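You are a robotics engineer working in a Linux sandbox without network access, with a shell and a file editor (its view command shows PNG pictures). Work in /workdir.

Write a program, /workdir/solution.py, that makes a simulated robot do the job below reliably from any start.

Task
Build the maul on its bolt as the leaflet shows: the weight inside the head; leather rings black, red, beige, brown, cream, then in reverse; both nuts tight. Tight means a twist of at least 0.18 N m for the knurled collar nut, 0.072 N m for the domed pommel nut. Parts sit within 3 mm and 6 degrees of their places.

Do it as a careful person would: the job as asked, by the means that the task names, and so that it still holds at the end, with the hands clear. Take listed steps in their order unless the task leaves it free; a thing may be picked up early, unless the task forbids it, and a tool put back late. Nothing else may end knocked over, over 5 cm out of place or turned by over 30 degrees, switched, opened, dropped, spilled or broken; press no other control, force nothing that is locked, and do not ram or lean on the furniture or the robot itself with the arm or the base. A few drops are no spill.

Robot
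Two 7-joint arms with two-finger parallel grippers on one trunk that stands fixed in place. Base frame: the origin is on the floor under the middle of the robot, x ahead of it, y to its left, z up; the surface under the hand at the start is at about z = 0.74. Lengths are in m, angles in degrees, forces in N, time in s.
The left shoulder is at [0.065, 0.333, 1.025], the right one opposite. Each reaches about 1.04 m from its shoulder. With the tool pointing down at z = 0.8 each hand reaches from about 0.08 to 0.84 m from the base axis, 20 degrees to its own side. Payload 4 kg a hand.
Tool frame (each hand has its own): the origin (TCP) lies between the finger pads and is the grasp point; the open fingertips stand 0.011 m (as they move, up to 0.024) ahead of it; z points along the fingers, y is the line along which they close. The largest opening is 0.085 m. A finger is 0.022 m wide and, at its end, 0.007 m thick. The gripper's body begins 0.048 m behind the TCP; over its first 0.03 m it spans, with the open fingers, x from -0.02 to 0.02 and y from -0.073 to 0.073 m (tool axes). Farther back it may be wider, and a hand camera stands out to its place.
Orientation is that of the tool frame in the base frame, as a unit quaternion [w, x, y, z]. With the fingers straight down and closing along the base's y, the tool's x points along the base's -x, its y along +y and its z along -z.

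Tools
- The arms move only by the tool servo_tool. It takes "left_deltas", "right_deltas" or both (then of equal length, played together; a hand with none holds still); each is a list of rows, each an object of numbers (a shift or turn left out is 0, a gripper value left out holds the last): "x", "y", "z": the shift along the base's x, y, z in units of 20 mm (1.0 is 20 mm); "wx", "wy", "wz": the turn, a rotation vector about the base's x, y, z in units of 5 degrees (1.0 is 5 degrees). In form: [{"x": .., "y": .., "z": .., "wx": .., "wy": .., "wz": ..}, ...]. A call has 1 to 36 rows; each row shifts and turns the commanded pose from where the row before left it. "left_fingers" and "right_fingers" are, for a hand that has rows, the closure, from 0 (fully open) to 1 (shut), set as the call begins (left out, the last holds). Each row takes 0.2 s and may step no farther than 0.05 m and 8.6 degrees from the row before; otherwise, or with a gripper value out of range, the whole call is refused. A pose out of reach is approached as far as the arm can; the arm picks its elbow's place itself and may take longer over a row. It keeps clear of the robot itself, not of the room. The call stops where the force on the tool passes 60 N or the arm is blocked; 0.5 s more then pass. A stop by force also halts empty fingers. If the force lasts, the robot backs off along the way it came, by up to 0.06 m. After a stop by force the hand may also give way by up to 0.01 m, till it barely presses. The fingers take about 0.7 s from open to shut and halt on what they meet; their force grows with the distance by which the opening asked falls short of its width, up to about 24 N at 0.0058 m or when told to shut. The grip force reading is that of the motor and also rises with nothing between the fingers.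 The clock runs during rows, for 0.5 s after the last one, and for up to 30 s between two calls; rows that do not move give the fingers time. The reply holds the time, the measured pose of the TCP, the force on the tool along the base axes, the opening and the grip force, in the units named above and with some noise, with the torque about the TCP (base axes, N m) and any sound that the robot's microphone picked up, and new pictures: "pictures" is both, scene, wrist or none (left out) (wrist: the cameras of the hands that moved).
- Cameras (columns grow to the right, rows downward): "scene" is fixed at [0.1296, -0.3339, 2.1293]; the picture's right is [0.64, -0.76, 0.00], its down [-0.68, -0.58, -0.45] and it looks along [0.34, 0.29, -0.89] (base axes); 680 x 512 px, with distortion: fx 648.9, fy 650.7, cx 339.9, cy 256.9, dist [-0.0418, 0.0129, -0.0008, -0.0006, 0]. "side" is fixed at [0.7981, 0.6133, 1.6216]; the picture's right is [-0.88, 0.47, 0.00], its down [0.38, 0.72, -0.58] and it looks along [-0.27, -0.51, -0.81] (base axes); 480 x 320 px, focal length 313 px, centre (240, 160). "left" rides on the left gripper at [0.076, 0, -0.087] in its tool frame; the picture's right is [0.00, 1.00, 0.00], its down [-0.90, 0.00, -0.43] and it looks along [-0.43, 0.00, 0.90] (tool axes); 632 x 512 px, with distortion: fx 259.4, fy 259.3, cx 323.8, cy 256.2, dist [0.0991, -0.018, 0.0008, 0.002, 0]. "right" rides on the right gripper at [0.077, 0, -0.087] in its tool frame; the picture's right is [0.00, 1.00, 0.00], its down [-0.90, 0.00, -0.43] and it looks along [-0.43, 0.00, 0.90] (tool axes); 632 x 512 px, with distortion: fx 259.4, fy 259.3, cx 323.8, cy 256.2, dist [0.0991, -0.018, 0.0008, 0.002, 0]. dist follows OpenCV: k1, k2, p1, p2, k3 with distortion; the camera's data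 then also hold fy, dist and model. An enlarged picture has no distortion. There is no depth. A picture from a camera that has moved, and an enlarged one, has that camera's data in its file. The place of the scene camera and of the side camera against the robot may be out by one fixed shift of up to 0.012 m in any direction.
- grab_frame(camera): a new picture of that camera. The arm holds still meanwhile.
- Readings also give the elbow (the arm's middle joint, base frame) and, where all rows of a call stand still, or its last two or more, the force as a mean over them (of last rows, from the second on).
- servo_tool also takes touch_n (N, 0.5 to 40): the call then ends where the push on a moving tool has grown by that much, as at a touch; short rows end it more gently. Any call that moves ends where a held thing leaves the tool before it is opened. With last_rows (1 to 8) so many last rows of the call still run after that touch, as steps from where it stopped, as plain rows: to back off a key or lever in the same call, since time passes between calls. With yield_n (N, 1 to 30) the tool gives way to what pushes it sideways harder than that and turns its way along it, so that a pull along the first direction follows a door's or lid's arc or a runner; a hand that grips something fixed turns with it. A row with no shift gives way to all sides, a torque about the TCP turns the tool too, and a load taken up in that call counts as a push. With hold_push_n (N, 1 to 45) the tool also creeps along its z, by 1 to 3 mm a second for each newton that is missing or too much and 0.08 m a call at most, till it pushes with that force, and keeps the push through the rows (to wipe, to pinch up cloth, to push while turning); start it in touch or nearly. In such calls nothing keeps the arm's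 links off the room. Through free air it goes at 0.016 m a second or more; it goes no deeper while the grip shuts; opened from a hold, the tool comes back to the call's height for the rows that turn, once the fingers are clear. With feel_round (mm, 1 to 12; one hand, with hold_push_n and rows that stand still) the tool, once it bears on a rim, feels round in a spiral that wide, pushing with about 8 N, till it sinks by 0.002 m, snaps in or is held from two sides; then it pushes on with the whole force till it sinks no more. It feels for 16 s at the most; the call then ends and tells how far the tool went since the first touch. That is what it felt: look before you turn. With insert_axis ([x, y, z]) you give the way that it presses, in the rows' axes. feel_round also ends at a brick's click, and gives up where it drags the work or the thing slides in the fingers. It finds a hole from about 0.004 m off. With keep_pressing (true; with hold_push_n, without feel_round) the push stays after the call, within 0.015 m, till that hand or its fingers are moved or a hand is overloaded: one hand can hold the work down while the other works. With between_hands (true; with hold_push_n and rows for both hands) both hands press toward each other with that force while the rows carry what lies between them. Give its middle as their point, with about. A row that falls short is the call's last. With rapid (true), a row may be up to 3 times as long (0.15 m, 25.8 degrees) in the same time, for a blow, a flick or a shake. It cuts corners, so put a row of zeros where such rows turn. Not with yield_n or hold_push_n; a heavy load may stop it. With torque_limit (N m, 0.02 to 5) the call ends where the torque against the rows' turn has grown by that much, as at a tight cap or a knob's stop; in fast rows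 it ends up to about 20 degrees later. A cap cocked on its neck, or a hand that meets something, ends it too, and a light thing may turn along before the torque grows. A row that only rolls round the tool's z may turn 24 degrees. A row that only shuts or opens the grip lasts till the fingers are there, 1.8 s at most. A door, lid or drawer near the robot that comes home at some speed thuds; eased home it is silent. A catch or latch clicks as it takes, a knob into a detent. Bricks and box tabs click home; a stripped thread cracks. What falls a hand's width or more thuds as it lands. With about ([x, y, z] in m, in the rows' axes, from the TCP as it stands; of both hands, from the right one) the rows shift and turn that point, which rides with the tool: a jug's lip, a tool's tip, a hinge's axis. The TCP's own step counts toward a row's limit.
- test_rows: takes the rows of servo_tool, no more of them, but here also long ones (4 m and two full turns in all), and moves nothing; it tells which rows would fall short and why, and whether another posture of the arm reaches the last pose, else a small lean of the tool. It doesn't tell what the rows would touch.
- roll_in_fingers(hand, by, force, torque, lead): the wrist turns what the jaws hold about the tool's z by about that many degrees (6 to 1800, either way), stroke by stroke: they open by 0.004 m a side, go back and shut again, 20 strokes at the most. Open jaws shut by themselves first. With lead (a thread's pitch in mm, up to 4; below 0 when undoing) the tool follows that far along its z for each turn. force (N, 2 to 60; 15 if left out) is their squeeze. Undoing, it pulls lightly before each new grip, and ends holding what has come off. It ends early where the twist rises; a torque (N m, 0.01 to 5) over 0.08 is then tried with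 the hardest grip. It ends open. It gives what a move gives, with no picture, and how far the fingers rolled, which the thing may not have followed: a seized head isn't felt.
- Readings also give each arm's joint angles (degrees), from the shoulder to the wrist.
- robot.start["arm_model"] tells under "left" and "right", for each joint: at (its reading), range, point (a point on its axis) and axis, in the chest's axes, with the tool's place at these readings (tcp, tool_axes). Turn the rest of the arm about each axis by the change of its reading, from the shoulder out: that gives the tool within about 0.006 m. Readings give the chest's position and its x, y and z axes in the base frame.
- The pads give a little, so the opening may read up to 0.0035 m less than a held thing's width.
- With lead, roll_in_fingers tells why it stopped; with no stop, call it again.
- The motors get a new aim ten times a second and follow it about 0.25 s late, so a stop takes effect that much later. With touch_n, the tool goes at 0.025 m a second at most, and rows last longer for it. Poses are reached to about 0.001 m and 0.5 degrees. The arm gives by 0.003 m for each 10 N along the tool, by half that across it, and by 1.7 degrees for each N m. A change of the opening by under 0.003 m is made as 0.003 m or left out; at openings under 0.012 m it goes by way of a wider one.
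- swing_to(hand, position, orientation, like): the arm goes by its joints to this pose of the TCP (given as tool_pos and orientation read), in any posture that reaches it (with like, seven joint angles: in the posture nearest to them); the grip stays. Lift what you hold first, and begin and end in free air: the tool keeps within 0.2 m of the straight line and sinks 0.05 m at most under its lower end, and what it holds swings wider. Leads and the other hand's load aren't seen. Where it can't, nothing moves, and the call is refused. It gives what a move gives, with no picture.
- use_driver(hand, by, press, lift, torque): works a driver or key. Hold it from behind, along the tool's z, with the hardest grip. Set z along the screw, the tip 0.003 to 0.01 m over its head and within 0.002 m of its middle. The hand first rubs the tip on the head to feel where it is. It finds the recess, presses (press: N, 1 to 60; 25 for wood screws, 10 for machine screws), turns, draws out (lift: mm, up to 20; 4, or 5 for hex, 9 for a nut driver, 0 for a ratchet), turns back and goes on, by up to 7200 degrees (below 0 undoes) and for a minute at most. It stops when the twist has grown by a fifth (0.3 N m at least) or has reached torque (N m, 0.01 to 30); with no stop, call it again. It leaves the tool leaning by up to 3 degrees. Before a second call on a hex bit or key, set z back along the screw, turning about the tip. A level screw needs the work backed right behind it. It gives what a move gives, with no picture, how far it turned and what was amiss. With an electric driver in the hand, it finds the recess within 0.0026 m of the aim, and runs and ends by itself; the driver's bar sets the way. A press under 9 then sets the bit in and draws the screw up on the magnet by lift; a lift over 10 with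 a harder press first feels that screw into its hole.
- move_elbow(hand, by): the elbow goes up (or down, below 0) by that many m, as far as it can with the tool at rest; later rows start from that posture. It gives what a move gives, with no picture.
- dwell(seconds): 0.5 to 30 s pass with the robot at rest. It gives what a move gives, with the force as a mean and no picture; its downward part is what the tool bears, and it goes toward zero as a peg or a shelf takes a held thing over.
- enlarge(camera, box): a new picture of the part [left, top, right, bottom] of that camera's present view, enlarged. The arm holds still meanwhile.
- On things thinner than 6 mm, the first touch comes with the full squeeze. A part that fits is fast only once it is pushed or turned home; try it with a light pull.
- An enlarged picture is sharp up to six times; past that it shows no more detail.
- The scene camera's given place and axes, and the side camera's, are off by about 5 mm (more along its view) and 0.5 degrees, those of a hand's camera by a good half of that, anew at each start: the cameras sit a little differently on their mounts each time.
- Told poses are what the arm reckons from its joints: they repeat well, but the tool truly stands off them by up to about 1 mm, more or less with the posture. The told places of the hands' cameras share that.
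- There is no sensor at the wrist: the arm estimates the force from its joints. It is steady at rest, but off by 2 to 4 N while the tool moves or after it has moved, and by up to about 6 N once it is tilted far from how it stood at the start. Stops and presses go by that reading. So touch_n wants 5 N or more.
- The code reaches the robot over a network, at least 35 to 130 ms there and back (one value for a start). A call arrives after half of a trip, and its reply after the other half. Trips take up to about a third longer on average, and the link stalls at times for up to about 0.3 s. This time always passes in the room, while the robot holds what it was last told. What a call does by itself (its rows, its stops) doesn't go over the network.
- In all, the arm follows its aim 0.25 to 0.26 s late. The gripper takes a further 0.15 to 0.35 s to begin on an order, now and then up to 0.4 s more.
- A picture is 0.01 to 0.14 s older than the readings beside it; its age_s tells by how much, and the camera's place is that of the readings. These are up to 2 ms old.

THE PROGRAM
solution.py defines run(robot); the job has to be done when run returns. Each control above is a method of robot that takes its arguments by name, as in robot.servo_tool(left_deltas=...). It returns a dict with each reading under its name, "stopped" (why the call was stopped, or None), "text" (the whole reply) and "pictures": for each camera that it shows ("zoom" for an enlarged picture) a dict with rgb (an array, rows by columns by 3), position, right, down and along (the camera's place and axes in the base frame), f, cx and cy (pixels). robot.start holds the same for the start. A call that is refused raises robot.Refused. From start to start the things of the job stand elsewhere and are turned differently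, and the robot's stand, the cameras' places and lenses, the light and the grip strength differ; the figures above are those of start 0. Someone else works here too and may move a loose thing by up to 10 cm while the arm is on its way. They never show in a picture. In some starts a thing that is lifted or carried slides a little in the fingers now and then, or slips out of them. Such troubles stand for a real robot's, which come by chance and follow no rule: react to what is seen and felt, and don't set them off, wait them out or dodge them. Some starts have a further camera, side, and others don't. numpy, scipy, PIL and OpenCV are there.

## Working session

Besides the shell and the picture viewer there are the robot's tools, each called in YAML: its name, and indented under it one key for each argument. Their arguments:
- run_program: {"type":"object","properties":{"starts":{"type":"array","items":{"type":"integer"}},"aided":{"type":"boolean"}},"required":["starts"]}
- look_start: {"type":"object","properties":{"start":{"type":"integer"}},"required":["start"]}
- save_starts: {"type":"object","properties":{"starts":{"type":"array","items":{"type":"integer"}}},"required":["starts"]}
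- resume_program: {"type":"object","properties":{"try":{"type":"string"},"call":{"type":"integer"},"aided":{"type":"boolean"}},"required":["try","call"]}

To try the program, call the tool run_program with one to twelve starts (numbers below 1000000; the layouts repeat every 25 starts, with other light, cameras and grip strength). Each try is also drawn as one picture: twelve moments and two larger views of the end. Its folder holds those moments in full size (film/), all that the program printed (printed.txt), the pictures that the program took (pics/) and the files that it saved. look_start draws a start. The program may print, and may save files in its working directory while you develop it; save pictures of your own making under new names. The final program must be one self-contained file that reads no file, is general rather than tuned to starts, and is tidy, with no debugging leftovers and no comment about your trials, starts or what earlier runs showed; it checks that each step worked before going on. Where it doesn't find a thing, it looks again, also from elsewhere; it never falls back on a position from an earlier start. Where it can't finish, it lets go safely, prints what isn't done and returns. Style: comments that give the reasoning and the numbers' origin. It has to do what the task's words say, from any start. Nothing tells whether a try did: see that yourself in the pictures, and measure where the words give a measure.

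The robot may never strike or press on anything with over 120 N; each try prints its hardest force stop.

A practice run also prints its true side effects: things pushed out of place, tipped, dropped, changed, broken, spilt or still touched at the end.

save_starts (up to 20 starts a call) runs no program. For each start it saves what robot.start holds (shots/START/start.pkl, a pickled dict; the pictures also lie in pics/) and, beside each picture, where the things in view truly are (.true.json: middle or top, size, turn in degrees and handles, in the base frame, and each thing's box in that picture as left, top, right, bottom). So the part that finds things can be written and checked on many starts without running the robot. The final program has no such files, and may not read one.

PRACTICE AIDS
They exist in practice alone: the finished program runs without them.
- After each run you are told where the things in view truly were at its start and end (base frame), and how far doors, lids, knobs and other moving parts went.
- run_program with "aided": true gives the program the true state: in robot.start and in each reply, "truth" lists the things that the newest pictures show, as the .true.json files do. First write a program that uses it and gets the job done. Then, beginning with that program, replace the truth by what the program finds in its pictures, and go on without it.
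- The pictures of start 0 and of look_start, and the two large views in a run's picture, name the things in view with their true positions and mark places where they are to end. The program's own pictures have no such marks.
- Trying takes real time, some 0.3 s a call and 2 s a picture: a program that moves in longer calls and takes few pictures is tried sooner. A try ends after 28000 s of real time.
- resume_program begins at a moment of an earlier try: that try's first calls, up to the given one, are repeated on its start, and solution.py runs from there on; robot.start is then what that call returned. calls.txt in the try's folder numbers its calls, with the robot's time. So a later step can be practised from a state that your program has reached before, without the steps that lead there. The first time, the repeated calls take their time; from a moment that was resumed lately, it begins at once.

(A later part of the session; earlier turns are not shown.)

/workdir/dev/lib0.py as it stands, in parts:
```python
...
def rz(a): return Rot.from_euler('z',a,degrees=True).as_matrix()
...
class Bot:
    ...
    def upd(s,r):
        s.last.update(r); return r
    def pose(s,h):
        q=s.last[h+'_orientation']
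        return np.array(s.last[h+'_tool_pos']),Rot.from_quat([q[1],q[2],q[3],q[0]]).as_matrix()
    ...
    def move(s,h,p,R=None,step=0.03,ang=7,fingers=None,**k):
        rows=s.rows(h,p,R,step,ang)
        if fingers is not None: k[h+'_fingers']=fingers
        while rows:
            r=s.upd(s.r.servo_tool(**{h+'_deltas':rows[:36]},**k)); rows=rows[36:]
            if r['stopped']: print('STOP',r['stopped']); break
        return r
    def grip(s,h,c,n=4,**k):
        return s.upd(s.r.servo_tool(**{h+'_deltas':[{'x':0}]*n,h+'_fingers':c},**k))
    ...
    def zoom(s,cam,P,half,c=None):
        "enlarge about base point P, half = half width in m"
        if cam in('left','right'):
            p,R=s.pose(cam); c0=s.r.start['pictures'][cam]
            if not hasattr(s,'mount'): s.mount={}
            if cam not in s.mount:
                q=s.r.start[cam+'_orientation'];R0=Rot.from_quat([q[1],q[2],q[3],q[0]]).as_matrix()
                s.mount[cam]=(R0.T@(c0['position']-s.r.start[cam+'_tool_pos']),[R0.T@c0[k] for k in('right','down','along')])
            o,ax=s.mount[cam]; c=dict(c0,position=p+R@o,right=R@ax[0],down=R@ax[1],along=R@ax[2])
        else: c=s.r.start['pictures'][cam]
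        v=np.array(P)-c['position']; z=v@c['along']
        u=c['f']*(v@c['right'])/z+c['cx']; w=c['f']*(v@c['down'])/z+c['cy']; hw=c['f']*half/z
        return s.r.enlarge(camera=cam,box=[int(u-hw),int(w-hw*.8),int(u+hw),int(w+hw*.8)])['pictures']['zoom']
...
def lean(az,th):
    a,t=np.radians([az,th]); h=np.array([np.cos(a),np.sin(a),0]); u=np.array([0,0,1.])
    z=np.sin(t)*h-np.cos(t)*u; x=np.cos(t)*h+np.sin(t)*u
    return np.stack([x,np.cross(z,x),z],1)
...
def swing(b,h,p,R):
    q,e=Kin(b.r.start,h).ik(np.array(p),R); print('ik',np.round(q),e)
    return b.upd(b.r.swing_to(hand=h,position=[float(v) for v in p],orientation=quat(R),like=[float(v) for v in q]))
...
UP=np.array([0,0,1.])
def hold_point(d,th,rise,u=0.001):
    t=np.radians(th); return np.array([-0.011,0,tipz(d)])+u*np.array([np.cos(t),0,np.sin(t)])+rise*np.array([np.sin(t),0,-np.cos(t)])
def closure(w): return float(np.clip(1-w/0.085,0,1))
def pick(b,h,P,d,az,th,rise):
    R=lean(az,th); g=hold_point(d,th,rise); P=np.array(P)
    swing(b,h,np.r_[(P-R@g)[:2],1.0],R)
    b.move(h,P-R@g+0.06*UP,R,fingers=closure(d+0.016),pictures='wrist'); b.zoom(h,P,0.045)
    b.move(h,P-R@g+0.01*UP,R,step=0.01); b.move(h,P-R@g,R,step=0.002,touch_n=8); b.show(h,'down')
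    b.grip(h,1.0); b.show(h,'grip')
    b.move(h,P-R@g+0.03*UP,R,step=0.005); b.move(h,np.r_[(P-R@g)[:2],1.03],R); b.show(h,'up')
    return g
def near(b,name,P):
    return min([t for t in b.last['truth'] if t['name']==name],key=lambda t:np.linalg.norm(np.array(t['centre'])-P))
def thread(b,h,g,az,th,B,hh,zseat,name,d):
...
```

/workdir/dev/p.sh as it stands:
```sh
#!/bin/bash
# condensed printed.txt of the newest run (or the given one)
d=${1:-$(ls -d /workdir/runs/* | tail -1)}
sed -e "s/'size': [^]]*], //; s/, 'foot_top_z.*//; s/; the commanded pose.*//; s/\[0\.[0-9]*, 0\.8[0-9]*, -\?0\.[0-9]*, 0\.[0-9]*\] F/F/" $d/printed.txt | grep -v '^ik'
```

View /workdir/view/a.png

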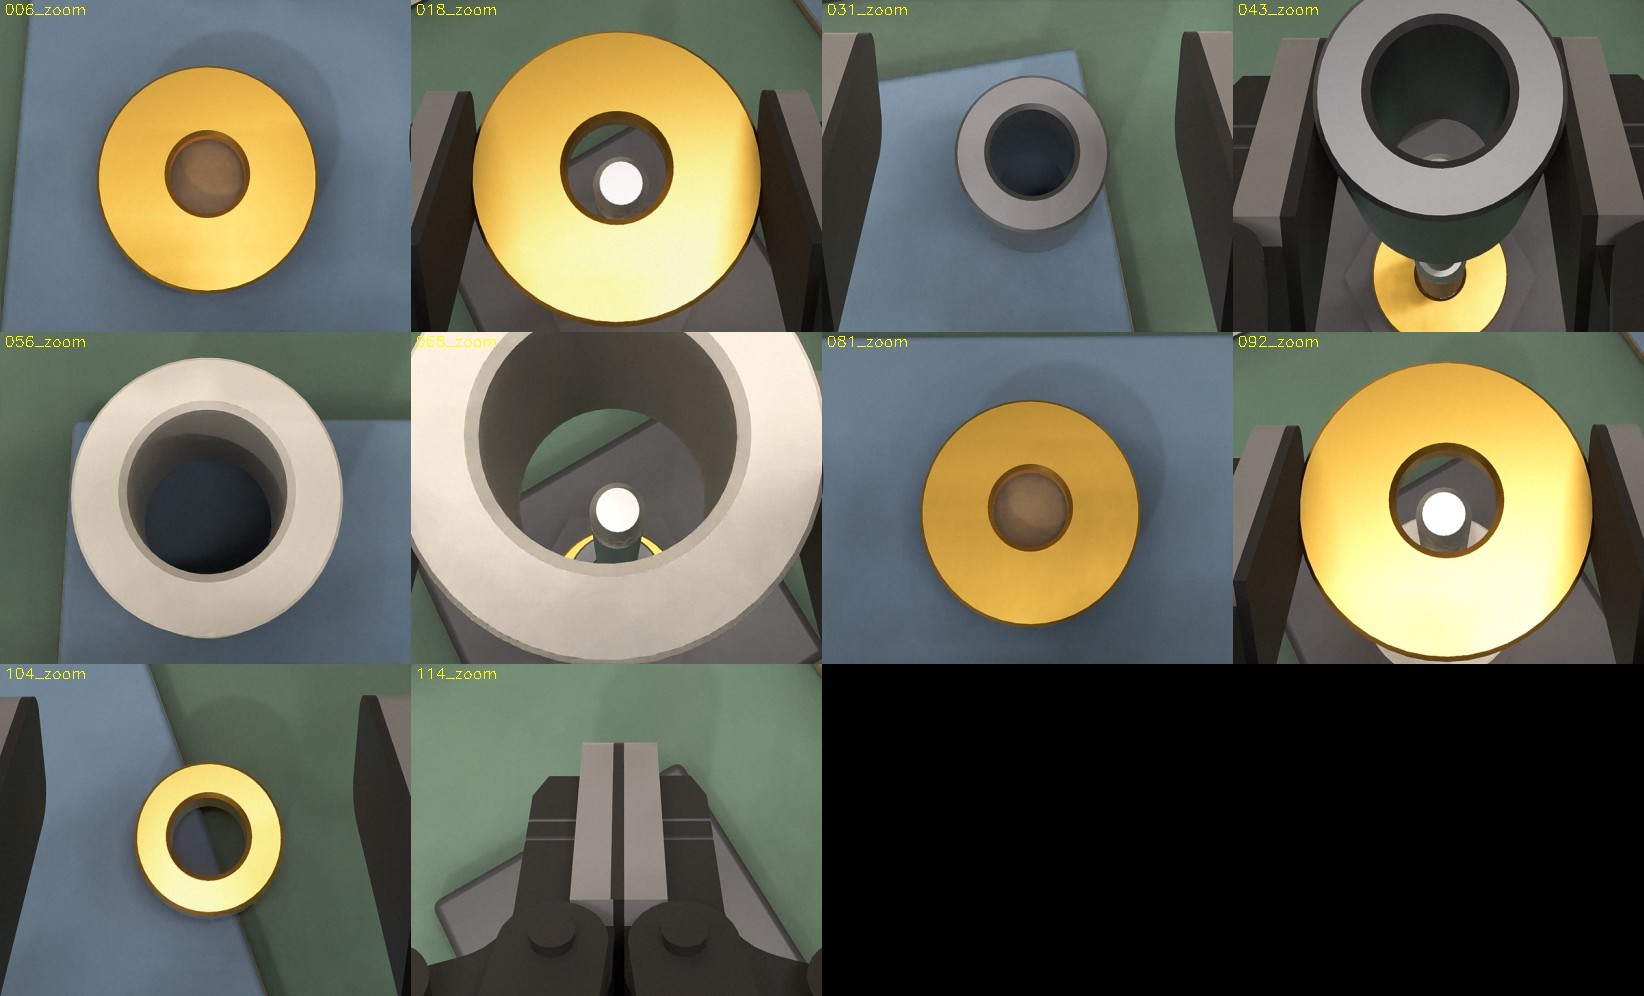

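```bash
cd /workdir; sed -n 76,92p runs/008_start1/calls.txt | tr '\n' ';'; cat >> dev/lib0.py <<'E'
class Bot2(Bot):
    "tracks the commanded pose"
    def __init__(s,robot):
        super().__init__(robot); s.cmd={h:s.pose(h) for h in('left','right')}
    def rows(s,h,p,R=None,step=0.03,ang=7):
        p0,R0=s.cmd[h]; R=R0 if R is None else R
        d=np.array(p)-p0; w=Rot.from_matrix(R@R0.T).as_rotvec(degrees=True)
        n=int(max(1,np.ceil(np.linalg.norm(d)/step),np.ceil(np.linalg.norm(w)/ang)))
        s.cmd[h]=(np.array(p),R)
        return [dict(zip(('x','y','z','wx','wy','wz'),map(float,[*(d/n/0.02),*(w/n/5)])))]*n
    def move(s,h,*a,**k):
        r=super().move(h,*a,**k)
        if r['stopped']: s.cmd[h]=s.pose(h)
        return r
    def err(s,h):
        p,R=s.pose(h); return np.round((p-s.cmd[h][0])*1000,1),np.round(Rot.from_matrix(R@s.cmd[h][1].T).as_rotvec(degrees=True),2)
    def show(s,h,tag=''):
        l=s.last; print(tag,'t',l['t'],l[h+'_tool_pos'],'e',*s.err(h),'F',l[h+'_wrist_force'],'M',l[h+'_moment'],'w',l[h+'_gripper_width'],np.round(l[h+'_joint angles']).astype(int),(l['stopped'] or '')[:90],[x for x in l['text'].split('\n') if 'sound' in x or 'micro' in x] or '')
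    def turn(s,h,C,a,dz,per=8,**k):
        "turn about the vertical through C"
        p,R=s.cmd[h]; n=int(np.ceil(abs(a)/per)); rows=[]
        for i in range(1,n+1):
            q=np.r_[C,0]+rz(a*i/n)@(p-np.r_[C,0])+[0,0,dz*i/n]; rows+=s.rows(h,q,rz(a*i/n)@R,ang=8.5)
        r=s.upd(s.r.servo_tool(**{h+'_deltas':rows},**k))
        if r['stopped']: s.cmd[h]=s.pose(h)
        return r
_sw=swing
def swing(b,h,p,R):
    r=_sw(b,h,p,R)
    if hasattr(b,'cmd'): b.cmd[h]=(np.array(p),R)
    return r
E
cat > dev/e3.py <<'E'
def run(robot):
    b=Bot2(robot); B=np.array([0.625,0.030]); h='left'; N='knurled collar nut'
    g=pick(b,h,[0.571,0.171,0.754],0.032,-20,50,0.0045)
    if b.last['stopped']:
        b.move(h,b.cmd[h][0],pictures='both'); t=near(b,N,np.r_[B,0.8]); print(t)
        g=pick(b,h,t['centre'],0.032,-20,50,0.0045)
    thread(b,h,g,-30,50,B,0.006,0.848,N,0.032)
    R=lean(-30,50)
    b.move(h,np.r_[B,0.836]-R@g,R,step=0.0005,touch_n=5); b.show(h,'touch'); print(near(b,N,np.r_[B,0.8]))
    b.zoom(h,np.r_[B,0.846],0.035); print(g)
E
cat dev/lib0.py dev/e3.py > solution.py
```

```text
76 169.8 s servo_tool;77 172.4 s servo_tool;78 173.8 s swing_to;79 176.3 s servo_tool;80 176.5 s enlarge;81 178.3 s servo_tool;82 179.9 s servo_tool;83 181.9 s servo_tool;84 183.7 s servo_tool;85 185.4 s servo_tool;86 187.3 s swing_to;87 188.9 s servo_tool;88 189.9 s servo_tool;89 190.0 s enlarge;90 194.5 s servo_tool;
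```

resume_program:
  try: "runs/008_start1"
  call: 77
  aided: true

```text
start 1: the program crashed; ended at 176 s after 2 calls; force stops 0; side effects: none; picture: runs/009_start1/film.png
truly, at the start (base frame, m): brass head plate middle [0.625, 0.375, 0.759], turned -90.0 degrees; nylon head middle [0.734, 0.385, 0.774], turned -5.0 degrees; brass head plate middle [0.715, 0.295, 0.759], turned -90.0 degrees; steel weight middle [0.726, 0.188, 0.774], turned -1.0 degrees; black leather ring middle [0.484, -0.122, 0.751], turned -131.0 degrees; red leather ring middle [0.457, 0.331, 0.745], turned -33.0 degrees; beige leather ring middle [0.659, -0.129, 0.753], turned -95.0 degrees; brown leather ring middle [0.652, 0.255, 0.753], turned -137.0 degrees; cream leather ring middle [0.646, -0.253, 0.753], turned -41.0 degrees; cream leather ring middle [0.537, 0.403, 0.753], turned -61.0 degrees; brown leather ring middle [0.492, -0.362, 0.751], turned 125.0 degrees; beige leather ring middle [0.619, -0.367, 0.751], turned -148.0 degrees; red leather ring middle [0.333, -0.101, 0.745], turned -67.0 degrees; black leather ring middle [0.375, 0.375, 0.745], turned -39.0 degrees; butt washer middle [0.625, -0.315, 0.758], turned -90.0 degrees; knurled collar nut middle [0.571, 0.171, 0.754], turned -89.0 degrees
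truly, at the end (base frame, m): brass head plate middle [0.625, 0.03, 0.767], turned -121.0 degrees; nylon head middle [0.626, 0.03, 0.796], turned -36.0 degrees; brass head plate middle [0.625, 0.029, 0.825], turned -120.0 degrees; steel weight middle [0.626, 0.03, 0.796], turned -21.0 degrees; black leather ring middle [0.484, -0.122, 0.751], turned -131.0 degrees; red leather ring middle [0.457, 0.331, 0.745], turned -33.0 degrees; beige leather ring middle [0.659, -0.129, 0.753], turned -95.0 degrees; brown leather ring middle [0.652, 0.255, 0.753], turned -137.0 degrees; cream leather ring middle [0.646, -0.253, 0.753], turned -41.0 degrees; cream leather ring middle [0.537, 0.403, 0.753], turned -61.0 degrees; brown leather ring middle [0.492, -0.362, 0.751], turned 125.0 degrees; beige leather ring middle [0.619, -0.367, 0.751], turned -148.0 degrees; red leather ring middle [0.333, -0.101, 0.745], turned -67.0 degrees; black leather ring middle [0.375, 0.375, 0.745], turned -39.0 degrees; butt washer middle [0.625, -0.315, 0.758], turned -90.0 degrees; knurled collar nut middle [0.571, 0.171, 0.754], turned -89.0 degrees
ik [  2.  12. -15. 128.   5.  -9.  -0.] 0.00015344208079437274
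Traceback (most recent call last):
  File "solution.py", line 150, in run
    g=pick(b,h,[0.571,0.171,0.754],0.032,-20,50,0.0045)
  File "solution.py", line 95, in pick
    b.move(h,P-R@g+0.06*UP,R,fingers=closure(d+0.016),pictures='wrist'); b.zoom(h,P,0.045)
                                                                         ~~~~~~^^^^^^^^^^^
  File "solution.py", line 37, in zoom
    p,R=s.pose(cam); c0=s.r.start['pictures'][cam]
                        ~~~~~~~~~~~~~~~~~~~~~^^^^^
KeyError: 'left'
```

```bash
cd /workdir; python3 - <<'E'
s=open('dev/lib0.py').read()
s=s.replace("""            p,R=s.pose(cam); c0=s.r.start['pictures'][cam]
            if not hasattr(s,'mount'): s.mount={}
            if cam not in s.mount:
                q=s.r.start[cam+'_orientation'];R0=Rot.from_quat([q[1],q[2],q[3],q[0]]).as_matrix()
                s.mount[cam]=(R0.T@(c0['position']-s.r.start[cam+'_tool_pos']),[R0.T@c0[k] for k in('right','down','along')])
            o,ax=s.mount[cam];""","""            p,R=s.pose(cam)
            if not hasattr(s,'mount'): s.mount={}
            if cam not in s.mount:
                c0=s.r.grab_frame(camera=cam)['pictures'][cam]
                s.mount[cam]=(R.T@(c0['position']-p),[R.T@c0[k] for k in('right','down','along')],c0)
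            o,ax,c0=s.mount[cam];""").replace("else: c=s.r.start['pictures'][cam]","else: c=s.r.grab_frame(camera=cam)['pictures'][cam]").replace("; print('ik',np.round(q),e)","; e>1e-3 and print('IK FAIL',np.round(q),e)").replace("0.957","0.954").replace("0.841+","0.838+")
s=s.replace("""    return min([t for t in b.last['truth'] if t['name']==name],key=lambda t:np.linalg.norm(np.array(t['centre'])-P))""","""    t=min([t for t in b.last['truth'] if t['name']==name],key=lambda t:np.linalg.norm(np.array(t['centre'])-P))
    return {k:t[k] for k in('centre','yaw','tilt')}""")
open('dev/lib0.py','w').write(s)
E
cat dev/lib0.py dev/e3.py > solution.py
```

```text
(no output)
```

resume_program:
  try: "runs/008_start1"
  call: 77
  aided: true

```text
start 1: the program ran to its end; ended at 216 s after 26 calls; force stops 0; side effects: maul collar is still touched; picture: runs/010_start1/film.png
truly, at the start (base frame, m): brass head plate middle [0.625, 0.375, 0.759], turned -90.0 degrees; nylon head middle [0.734, 0.385, 0.774], turned -5.0 degrees; brass head plate middle [0.715, 0.295, 0.759], turned -90.0 degrees; steel weight middle [0.726, 0.188, 0.774], turned -1.0 degrees; black leather ring middle [0.484, -0.122, 0.751], turned -131.0 degrees; red leather ring middle [0.457, 0.331, 0.745], turned -33.0 degrees; beige leather ring middle [0.659, -0.129, 0.753], turned -95.0 degrees; brown leather ring middle [0.652, 0.255, 0.753], turned -137.0 degrees; cream leather ring middle [0.646, -0.253, 0.753], turned -41.0 degrees; cream leather ring middle [0.537, 0.403, 0.753], turned -61.0 degrees; brown leather ring middle [0.492, -0.362, 0.751], turned 125.0 degrees; beige leather ring middle [0.619, -0.367, 0.751], turned -148.0 degrees; red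 leather ring middle [0.333, -0.101, 0.745], turned -67.0 degrees; black leather ring middle [0.375, 0.375, 0.745], turned -39.0 degrees; butt washer middle [0.625, -0.315, 0.758], turned -90.0 degrees; knurled collar nut middle [0.571, 0.171, 0.754], turned -89.0 degrees
truly, at the end (base frame, m): brass head plate middle [0.625, 0.03, 0.767], turned -121.0 degrees; nylon head middle [0.626, 0.031, 0.796], turned -36.0 degrees; brass head plate middle [0.625, 0.029, 0.825], turned -120.0 degrees; black leather ring middle [0.484, -0.122, 0.751], turned -131.0 degrees; red leather ring middle [0.457, 0.331, 0.745], turned -33.0 degrees; beige leather ring middle [0.659, -0.129, 0.753], turned -95.0 degrees; brown leather ring middle [0.652, 0.255, 0.753], turned -136.0 degrees; cream leather ring middle [0.646, -0.253, 0.753], turned -41.0 degrees; cream leather ring middle [0.537, 0.403, 0.753], turned -60.0 degrees; brown leather ring middle [0.492, -0.362, 0.751], turned 125.0 degrees; beige leather ring middle [0.619, -0.367, 0.751], turned -148.0 degrees; red leather ring middle [0.333, -0.101, 0.745], turned -67.0 degrees; black leather ring middle [0.375, 0.375, 0.745], turned -39.0 degrees; butt washer middle [0.625, -0.315, 0.758], turned -90.0 degrees; knurled collar nut middle [0.625, 0.03, 0.848], turned -83.0 degrees; domed pommel nut middle [0.72, -0.158, 0.757], turned -154.0 degrees
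down t 180.0 [0.5596, 0.1745, 0.773] e [-0.2 -0.6  0. ] [-0.15 -0.09  0.11] F [-2.3, 1.7, 1.2] M [0.03, -0.14, 0.07] w 0.0479 [ 10  53  -6 136   2 -58   7]  
grip t 182.0 [0.5599, 0.1745, 0.773] e [ 0.1 -0.6  0. ] [-0.15 -0.09  0.11] F [-2.6, 1.1, 1.7] M [0.05, -0.09, 0.09] w 0.0318 [ 10  53  -6 136   2 -58   7]  
STOP stopped in row 4 (left hand): the held thing left the tool; the commanded pose is now the measured one
up t 185.3 [0.5595, 0.1749, 0.9036] e [0. 0. 0.] [0. 0. 0.] F [-1.8, 2.1, -0.5] M [-0.1, -0.11, -0.08] w 0.0 [  8  27  -9 135   1 -32   4] stopped in row 4 (left hand): the held thing left the tool; the commanded pose is now the  
{'centre': [0.582, 0.165, 0.752], 'yaw': -73.0, 'tilt': 25}
down t 193.5 [0.5714, 0.169, 0.7704] e [ 0.6 -0.1 -0.6] [-0.15 -0.09  0.11] F [-2.1, 1.7, -0.5] M [-0.02, -0.3, 0.07] w 0.0483 [ 11  53  -6 134   2 -56   6]  
grip t 195.5 [0.5709, 0.1684, 0.7714] e [ 0.1 -0.7  0.4] [ 0.   -0.11  0.05] F [-2.7, 2.8, 2.9] M [-0.06, -0.23, 0.1] w 0.0336 [ 11  53  -6 134   1 -56   6]  
up t 199.7 [0.5706, 0.1686, 1.03] e [-0.2 -0.5  0. ] [-0.12  0.06  0.12] F [-3.0, 2.1, -0.2] M [-0.08, -0.2, -0.05] w 0.0336 [  1  10 -17 123   5  -2  -1]  
{'centre': [0.625, 0.03, 0.965], 'yaw': -83.0, 'tilt': 29}
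enter t 208.9 [0.6148, 0.0361, 0.9677] e [0.1 0.2 0.7] [ 0.25  0.09 -0.08] F [-1.9, 2.1, 1.1] M [0.02, 0.09, 0.09] w 0.0336 [ 23  26  -5 113   4  -8   0]  
seat t 213.5 [0.6146, 0.036, 0.8682] e [-0.1  0.1  1.2] [ 0.21 -0.05 -0.09] F [-1.5, 0.0, 1.3] M [0.19, 0.01, 0.16] w 0.0336 [ 24  39  -3 117   3 -25   1]  
{'centre': [0.625, 0.03, 0.849], 'yaw': -83.0, 'tilt': 29}
STOP stopped in row 11 (left hand): the force on the tool changed by as much as was asked; the commanded pose now lies on the row's line, as far along as the tool got
touch t 216.3 [0.6146, 0.0361, 0.8672] e [0. 0. 0.] [0. 0. 0.] F [-1.6, 1.0, 1.5] M [0.11, -0.03, 0.12] w 0.0336 [ 24  39  -3 117   3 -26   1] stopped in row 11 (left hand): the force on the tool changed by as much as was asked; the  
{'centre': [0.625, 0.03, 0.848], 'yaw': -83.0, 'tilt': 28}
[-0.00691001  0.          0.02130203]
```

```bash
cd /workdir; dev/p.sh
```

```text
down t 180.0 [0.5596, 0.1745, 0.773] e [-0.2 -0.6  0. ] [-0.15 -0.09  0.11] F [-2.3, 1.7, 1.2] M [0.03, -0.14, 0.07] w 0.0479 [ 10  53  -6 136   2 -58   7]  
grip t 182.0 [0.5599, 0.1745, 0.773] e [ 0.1 -0.6  0. ] [-0.15 -0.09  0.11] F [-2.6, 1.1, 1.7] M [0.05, -0.09, 0.09] w 0.0318 [ 10  53  -6 136   2 -58   7]  
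STOP stopped in row 4 (left hand): the held thing left the tool
up t 185.3 [0.5595, 0.1749, 0.9036] e [0. 0. 0.] [0. 0. 0.] F [-1.8, 2.1, -0.5] M [-0.1, -0.11, -0.08] w 0.0 [  8  27  -9 135   1 -32   4] stopped in row 4 (left hand): the held thing left the tool
{'centre': [0.582, 0.165, 0.752], 'yaw': -73.0, 'tilt': 25}
down t 193.5 [0.5714, 0.169, 0.7704] e [ 0.6 -0.1 -0.6] [-0.15 -0.09  0.11] F [-2.1, 1.7, -0.5] M [-0.02, -0.3, 0.07] w 0.0483 [ 11  53  -6 134   2 -56   6]  
grip t 195.5 [0.5709, 0.1684, 0.7714] e [ 0.1 -0.7  0.4] [ 0.   -0.11  0.05] F [-2.7, 2.8, 2.9] M [-0.06, -0.23, 0.1] w 0.0336 [ 11  53  -6 134   1 -56   6]  
up t 199.7 [0.5706, 0.1686, 1.03] e [-0.2 -0.5  0. ] [-0.12  0.06  0.12] F [-3.0, 2.1, -0.2] M [-0.08, -0.2, -0.05] w 0.0336 [  1  10 -17 123   5  -2  -1]  
{'centre': [0.625, 0.03, 0.965], 'yaw': -83.0, 'tilt': 29}
enter t 208.9 [0.6148, 0.0361, 0.9677] e [0.1 0.2 0.7] [ 0.25  0.09 -0.08] F [-1.9, 2.1, 1.1] M [0.02, 0.09, 0.09] w 0.0336 [ 23  26  -5 113   4  -8   0]  
seat t 213.5 [0.6146, 0.036, 0.8682] e [-0.1  0.1  1.2] [ 0.21 -0.05 -0.09] F [-1.5, 0.0, 1.3] M [0.19, 0.01, 0.16] w 0.0336 [ 24  39  -3 117   3 -25   1]  
{'centre': [0.625, 0.03, 0.849], 'yaw': -83.0, 'tilt': 29}
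STOP stopped in row 11 (left hand): the force on the tool changed by as much as was asked
touch t 216.3 [0.6146, 0.0361, 0.8672] e [0. 0. 0.] [0. 0. 0.] F [-1.6, 1.0, 1.5] M [0.11, -0.03, 0.12] w 0.0336 [ 24  39  -3 117   3 -26   1] stopped in row 11 (left hand): the force on the tool changed by as much as was asked; the  
{'centre': [0.625, 0.03, 0.848], 'yaw': -83.0, 'tilt': 28}
[-0.00691001  0.          0.02130203]
```

```bash
cd /workdir; cat > dev/e3.py <<'E'
def run(robot):
    b=Bot2(robot); h='left'
    swing(b,'right',[0.45,-0.35,1.05],lean(0,25))
    for N,d,az,th,rise,P in [('knurled collar nut',0.032,-20,50,0.0045,[0.571,0.171,0.754])]*3+[('brown leather ring',0.033,-20,35,0.0035,[0.652,0.255,0.753])]*3+[('knurled collar nut',0.032,-20,50,0.0045,[0.571,0.171,0.754])]*2:
        t=near(b,N,np.array(P)); print(N,t)
        if t['tilt'] not in(0,180): continue
        P=np.array(t['centre']); R=lean(az,th); g=hold_point(d,th,rise); T=P-R@g
        if N[0]=='k' and b.last['t']<10: swing(b,h,np.r_[T[:2],1.0],R)
        b.move(h,T+0.08*UP,R,fingers=closure(d+0.016)); b.move(h,T+0.01*UP,R,step=0.01); b.move(h,T,R,step=0.002); b.grip(h,1.0)
        b.move(h,T+0.03*UP,R,step=0.005); b.move(h,T+0.25*UP,R); b.show(h,'up')
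        if b.last['stopped']: b.move(h,b.cmd[h][0],pictures='both'); continue
        print('  in hand',np.round(R.T@(np.array(near(b,N,T+0.25*UP)['centre'])-b.pose(h)[0])-g,4),near(b,N,T+0.25*UP)['tilt'])
        b.move(h,T+0.01*UP,R); b.move(h,T+0.0005*UP,R,step=0.002); b.grip(h,closure(d+0.016)); b.move(h,T+0.08*UP,R)
E
cat dev/lib0.py dev/e3.py > solution.py
```

```text
(no output)
```

run_program:
  starts: [1]
  aided: true

```text
start 1: the program ran to its end; ended at 157 s after 79 calls; force stops 0; side effects: none; picture: runs/011_start1/film.png
truly, at the start (base frame, m): brass head plate middle [0.625, 0.375, 0.759], turned -90.0 degrees; nylon head middle [0.734, 0.385, 0.774], turned -5.0 degrees; brass head plate middle [0.715, 0.295, 0.759], turned -90.0 degrees; steel weight middle [0.726, 0.188, 0.774], turned -1.0 degrees; black leather ring middle [0.484, -0.122, 0.751], turned -131.0 degrees; red leather ring middle [0.457, 0.331, 0.745], turned -33.0 degrees; beige leather ring middle [0.659, -0.129, 0.753], turned -95.0 degrees; brown leather ring middle [0.652, 0.255, 0.753], turned -137.0 degrees; cream leather ring middle [0.646, -0.253, 0.753], turned -41.0 degrees; cream leather ring middle [0.537, 0.403, 0.753], turned -61.0 degrees; brown leather ring middle [0.492, -0.362, 0.751], turned 125.0 degrees; beige leather ring middle [0.619, -0.367, 0.751], turned -148.0 degrees; red leather ring middle [0.333, -0.101, 0.745], turned -67.0 degrees; black leather ring middle [0.375, 0.375, 0.745], turned -39.0 degrees; butt washer middle [0.625, -0.315, 0.758], turned -90.0 degrees; knurled collar nut middle [0.571, 0.171, 0.754], turned -89.0 degrees
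truly, at the end (base frame, m): brass head plate middle [0.625, 0.375, 0.759], turned -90.0 degrees; nylon head middle [0.734, 0.385, 0.774], turned -5.0 degrees; brass head plate middle [0.715, 0.295, 0.759], turned -90.0 degrees; steel weight middle [0.726, 0.188, 0.774], turned -1.0 degrees; black leather ring middle [0.484, -0.122, 0.751], turned -131.0 degrees; red leather ring middle [0.457, 0.331, 0.745], turned -33.0 degrees; beige leather ring middle [0.659, -0.129, 0.753], turned -95.0 degrees; brown leather ring middle [0.652, 0.255, 0.753], turned -137.0 degrees; cream leather ring middle [0.646, -0.253, 0.753], turned -41.0 degrees; cream leather ring middle [0.537, 0.403, 0.753], turned -61.0 degrees; brown leather ring middle [0.492, -0.362, 0.751], turned 125.0 degrees; beige leather ring middle [0.619, -0.367, 0.751], turned -148.0 degrees; red leather ring middle [0.333, -0.101, 0.745], turned -67.0 degrees; black leather ring middle [0.375, 0.375, 0.745], turned -39.0 degrees; butt washer middle [0.625, -0.315, 0.758], turned -90.0 degrees; knurled collar nut middle [0.568, 0.173, 0.754], turned -83.0 degrees
knurled collar nut {'centre': [0.571, 0.171, 0.754], 'yaw': -89.0, 'tilt': 0}
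up t 27.8 [0.5595, 0.1756, 1.0231] e [-0.3  0.5  0.1] [0.03 0.04 0.06] F [-1.4, 3.0, -0.1] M [-0.29, -0.03, -0.14] w 0.0318 [ -3   9 -20 125   8  -4  -3]  
  in hand [-0.0014 -0.0002  0.0001] 3
knurled collar nut {'centre': [0.571, 0.171, 0.754], 'yaw': -86.0, 'tilt': 0}
STOP stopped in row 5 (left hand): the held thing left the tool; the commanded pose is now the measured one
up t 45.0 [0.5594, 0.1753, 0.9142] e [0. 0. 0.] [0. 0. 0.] F [-2.8, 2.1, -1.1] M [-0.15, -0.4, 0.06] w 0.0 [  8  25  -8 134   2 -29   4] stopped in row 5 (left hand): the held thing left the tool; the commanded pose is now the  
knurled collar nut {'centre': [0.568, 0.173, 0.754], 'yaw': -83.0, 'tilt': 0}
up t 57.2 [0.5568, 0.1779, 1.0232] e [-0.   0.8  0.2] [0.03 0.04 0.06] F [-1.9, 1.8, -0.3] M [-0.08, -0.15, -0.04] w 0.0315 [ -4   9 -21 126  10  -4  -5]  
  in hand [-0.0002 -0.0002  0.0001] 0
brown leather ring {'centre': [0.652, 0.255, 0.753], 'yaw': -137.0, 'tilt': 0}
up t 76.2 [0.6464, 0.2569, 1.0249] e [-0.6  0.1 -0. ] [-0.1   0.03  0.03] F [-1.4, 0.8, 0.3] M [0.06, -0.15, 0.07] w 0.0325 [-25  24 -37  97  12  30   6]  
  in hand [ 0.0005 -0.0001  0.0003] 0
brown leather ring {'centre': [0.652, 0.255, 0.753], 'yaw': -137.0, 'tilt': 0}
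up t 93.8 [0.647, 0.2576, 1.0249] e [ 0.   0.8 -0. ] [-0.12 -0.08  0.04] F [-1.7, 1.3, -0.4] M [-0.06, -0.2, -0.03] w 0.0325 [-26  24 -39  97  14  30   5]  
  in hand [ 0.0007 -0.0005  0.0005] 0
brown leather ring {'centre': [0.652, 0.255, 0.753], 'yaw': -137.0, 'tilt': 0}
up t 111.5 [0.6471, 0.257, 1.025] e [0.1 0.2 0.1] [-0.1   0.03  0.03] F [-2.2, 1.5, -0.2] M [-0.09, -0.32, 0.03] w 0.0325 [-26  25 -40  96  15  30   4]  
  in hand [ 0.0007 -0.0001  0.0006] 0
knurled collar nut {'centre': [0.568, 0.173, 0.754], 'yaw': -83.0, 'tilt': 0}
up t 130.1 [0.5573, 0.1777, 1.0227] e [ 0.5  0.6 -0.3] [ 0.12  0.02 -0.14] F [-2.0, 2.1, 0.0] M [-0.15, -0.02, -0.05] w 0.0315 [ -2   9 -18 126  17  -4 -12]  
  in hand [-0.0001 -0.0002 -0.0006] 0
knurled collar nut {'centre': [0.568, 0.173, 0.754], 'yaw': -83.0, 'tilt': 0}
up t 148.9 [0.5568, 0.1764, 1.0222] e [-0.  -0.7 -0.8] [-0.01  0.15 -0.09] F [-1.5, 2.8, 0.2] M [-0.26, 0.0, -0.05] w 0.0315 [ -1   9 -17 126  16  -4 -12]  
  in hand [-0.0001  0.0003  0.0003] 0
```

```bash
cd /workdir; dev/p.sh | cut -c1-130 | head -14
```

```text
knurled collar nut {'centre': [0.571, 0.171, 0.754], 'yaw': -89.0, 'tilt': 0}
up t 27.8 [0.5595, 0.1756, 1.0231] e [-0.3  0.5  0.1] [0.03 0.04 0.06] F [-1.4, 3.0, -0.1] M [-0.29, -0.03, -0.14] w 0.0318 [ -3  
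  in hand [-0.0014 -0.0002  0.0001] 3
knurled collar nut {'centre': [0.571, 0.171, 0.754], 'yaw': -86.0, 'tilt': 0}
STOP stopped in row 5 (left hand): the held thing left the tool
up t 45.0 [0.5594, 0.1753, 0.9142] e [0. 0. 0.] [0. 0. 0.] F [-2.8, 2.1, -1.1] M [-0.15, -0.4, 0.06] w 0.0 [  8  25  -8 134   2 -2
knurled collar nut {'centre': [0.568, 0.173, 0.754], 'yaw': -83.0, 'tilt': 0}
up t 57.2 [0.5568, 0.1779, 1.0232] e [-0.   0.8  0.2] [0.03 0.04 0.06] F [-1.9, 1.8, -0.3] M [-0.08, -0.15, -0.04] w 0.0315 [ -4  
  in hand [-0.0002 -0.0002  0.0001] 0
brown leather ring {'centre': [0.652, 0.255, 0.753], 'yaw': -137.0, 'tilt': 0}
up t 76.2 [0.6464, 0.2569, 1.0249] e [-0.6  0.1 -0. ] [-0.1   0.03  0.03] F [-1.4, 0.8, 0.3] M [0.06, -0.15, 0.07] w 0.0325 [-25  
  in hand [ 0.0005 -0.0001  0.0003] 0
brown leather ring {'centre': [0.652, 0.255, 0.753], 'yaw': -137.0, 'tilt': 0}
up t 93.8 [0.647, 0.2576, 1.0249] e [ 0.   0.8 -0. ] [-0.12 -0.08  0.04] F [-1.7, 1.3, -0.4] M [-0.06, -0.2, -0.03] w 0.0325 [-26 
```

```bash
cd /workdir; cat > dev/e3.py <<'E'
def run(robot):
    b=Bot2(robot); B=np.array([0.625,0.030]); h='left'; N='knurled collar nut'
    g=pick(b,h,[0.533,0.188,0.754],0.032,-20,50,0.0045)
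    thread(b,h,g,-30,50,B,0.006,0.848,N,0.032)
    R=lean(-30,50)
    b.move(h,np.r_[B,0.836]-R@g,R,step=0.0005,touch_n=5); b.show(h,'touch'); print(near(b,N,np.r_[B,0.8]))
    b.zoom(h,np.r_[B,0.846],0.035); print(g)
    b.turn(h,B,-30,-0.0002); b.show(h,'turn'); print(near(b,N,np.r_[B,0.8]))
    for i in range(4):
        b.grip(h,closure(0.042)); b.turn(h,B,60,0); b.grip(h,1); b.show(h,'grip'); print(near(b,N,np.r_[B,0.8]))
        b.turn(h,B,-60,-0.002/6); b.show(h,'turn'); print(near(b,N,np.r_[B,0.8]))
    print(b.last['text'])
E
cat dev/lib0.py dev/e3.py > solution.py
```

```text
(no output)
```

resume_program:
  try: "runs/008_start1"
  call: 85
  aided: true

```text
start 1: the program ran to its end; ended at 209 s after 14 calls; force stops 0; side effects: none; picture: runs/012_start1/film.png
truly, at the start (base frame, m): brass head plate middle [0.625, 0.375, 0.759], turned -90.0 degrees; nylon head middle [0.734, 0.385, 0.774], turned -5.0 degrees; brass head plate middle [0.715, 0.295, 0.759], turned -90.0 degrees; steel weight middle [0.726, 0.188, 0.774], turned -1.0 degrees; black leather ring middle [0.484, -0.122, 0.751], turned -131.0 degrees; red leather ring middle [0.457, 0.331, 0.745], turned -33.0 degrees; beige leather ring middle [0.659, -0.129, 0.753], turned -95.0 degrees; brown leather ring middle [0.652, 0.255, 0.753], turned -137.0 degrees; cream leather ring middle [0.646, -0.253, 0.753], turned -41.0 degrees; cream leather ring middle [0.537, 0.403, 0.753], turned -61.0 degrees; brown leather ring middle [0.492, -0.362, 0.751], turned 125.0 degrees; beige leather ring middle [0.619, -0.367, 0.751], turned -148.0 degrees; red leather ring middle [0.333, -0.101, 0.745], turned -67.0 degrees; black leather ring middle [0.375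, 0.375, 0.745], turned -39.0 degrees; butt washer middle [0.625, -0.315, 0.758], turned -90.0 degrees; knurled collar nut middle [0.571, 0.171, 0.754], turned -89.0 degrees
truly, at the end (base frame, m): brass head plate middle [0.625, 0.03, 0.767], turned -121.0 degrees; nylon head middle [0.626, 0.03, 0.796], turned -36.0 degrees; brass head plate middle [0.625, 0.029, 0.825], turned -120.0 degrees; black leather ring middle [0.484, -0.122, 0.751], turned -131.0 degrees; red leather ring middle [0.457, 0.331, 0.745], turned -33.0 degrees; beige leather ring middle [0.659, -0.129, 0.753], turned -95.0 degrees; brown leather ring middle [0.652, 0.255, 0.753], turned -137.0 degrees; cream leather ring middle [0.646, -0.253, 0.753], turned -41.0 degrees; cream leather ring middle [0.537, 0.403, 0.753], turned -61.0 degrees; brown leather ring middle [0.492, -0.362, 0.751], turned 125.0 degrees; beige leather ring middle [0.619, -0.367, 0.751], turned -148.0 degrees; red leather ring middle [0.333, -0.101, 0.745], turned -67.0 degrees; black leather ring middle [0.375, 0.375, 0.745], turned -39.0 degrees; butt washer middle [0.625, -0.315, 0.758], turned -90.0 degrees; knurled collar nut middle [0.538, 0.2, 0.754], turned -62.0 degrees; domed pommel nut middle [0.72, -0.158, 0.757], turned -154.0 degrees
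down t 194.2 [0.5221, 0.1925, 0.7728] e [ 0.3  0.4 -0.2] [0.2  0.11 0.  ] F [-1.6, 2.4, 0.9] M [-0.12, -0.11, -0.05] w 0.0483 [ 10  54  -4 143   4 -67   6]  
grip t 196.2 [0.522, 0.1925, 0.773] e [0.2 0.4 0. ] [0.2  0.11 0.  ] F [-1.8, 2.6, 1.1] M [-0.14, -0.11, -0.09] w 0.0315 [ 10  54  -4 143   4 -67   6]  
STOP stopped in row 5 (left hand): the held thing left the tool; the commanded pose is now the measured one
up t 199.6 [0.5211, 0.1923, 0.9326] e [0. 0. 0.] [0. 0. 0.] F [-2.9, 1.9, 0.7] M [0.03, -0.19, 0.01] w 0.0 [  6  18  -8 140   5 -28   1] stopped in row 5 (left hand): the held thing left the tool; the commanded pose is now the  
{'centre': [0.538, 0.2, 0.754], 'yaw': -62.0, 'tilt': 0}
STOP stopped in row 17 (left hand): the force on the tool changed by as much as was asked; the commanded pose now lies on the row's line, as far along as the tool got
enter t 208.5 [0.6156, 0.0356, 0.9791] e [0. 0. 0.] [0. 0. 0.] F [-2.8, 2.8, 1.5] M [-0.08, -0.04, 0.05] w 0.0 [ 22  25  -6 112   0  -7   4] stopped in row 17 (left hand): the force on the tool changed by as much as was asked; the
```

```bash
cd /workdir; dev/p.sh | cut -c1-190 | head -22
```

```text
down t 194.2 [0.5221, 0.1925, 0.7728] e [ 0.3  0.4 -0.2] [0.2  0.11 0.  ] F [-1.6, 2.4, 0.9] M [-0.12, -0.11, -0.05] w 0.0483 [ 10  54  -4 143   4 -67   6]  
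grip t 196.2 [0.522, 0.1925, 0.773] e [0.2 0.4 0. ] [0.2  0.11 0.  ] F [-1.8, 2.6, 1.1] M [-0.14, -0.11, -0.09] w 0.0315 [ 10  54  -4 143   4 -67   6]  
STOP stopped in row 5 (left hand): the held thing left the tool
up t 199.6 [0.5211, 0.1923, 0.9326] e [0. 0. 0.] [0. 0. 0.] F [-2.9, 1.9, 0.7] M [0.03, -0.19, 0.01] w 0.0 [  6  18  -8 140   5 -28   1] stopped in row 5 (left hand): the held thing left the
{'centre': [0.538, 0.2, 0.754], 'yaw': -62.0, 'tilt': 0}
STOP stopped in row 17 (left hand): the force on the tool changed by as much as was asked
enter t 208.5 [0.6156, 0.0356, 0.9791] e [0. 0. 0.] [0. 0. 0.] F [-2.8, 2.8, 1.5] M [-0.08, -0.04, 0.05] w 0.0 [ 22  25  -6 112   0  -7   4] stopped in row 17 (left hand): the force on the t
```

```bash
cd /workdir; cat > dev/e3.py <<'E'
def run(robot):
    b=Bot2(robot); h='left'; out=[]
    swing(b,'right',[0.45,-0.35,1.05],lean(0,25))
    N,d,az,th,rise='knurled collar nut',0.032,-20,50,0.0045
    for i in range(16):
        t=near(b,N,np.zeros(3))
        if t['tilt'] not in(0,180) or t['centre'][0]<0.54: break
        P=np.array(t['centre']); R=lean(az,th); g=hold_point(d,th,rise); T=P-R@g
        if i==0: swing(b,h,np.r_[T[:2],1.0],R)
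        b.move(h,T+0.08*UP,R,fingers=closure(d+0.016)); b.move(h,T+0.01*UP,R,step=0.01); b.move(h,T,R,step=0.002); b.grip(h,1.0)
        b.move(h,T+0.03*UP,R,step=0.005); b.move(h,T+0.25*UP,R)
        if b.last['stopped']: out.append('OUT@%.2f'%b.pose(h)[0][2]); b.move(h,b.cmd[h][0],pictures='wrist'); continue
        e=(np.array(near(b,N,T)['centre'])-b.pose(h)[0])-R@g
        out.append('%d/%d/%d'%(round(e[0]*1000),round(e[2]*1000),near(b,N,T)['tilt']))
        b.move(h,T+0.01*UP,R); b.move(h,T+0.0005*UP,R,step=0.002); b.grip(h,closure(d+0.016)); b.move(h,T+0.08*UP,R)
    print(*out)
E
cat dev/lib0.py dev/e3.py | sed "s/print('STOP',r\['stopped'\]); //" > solution.py
```

```text
(no output)
```

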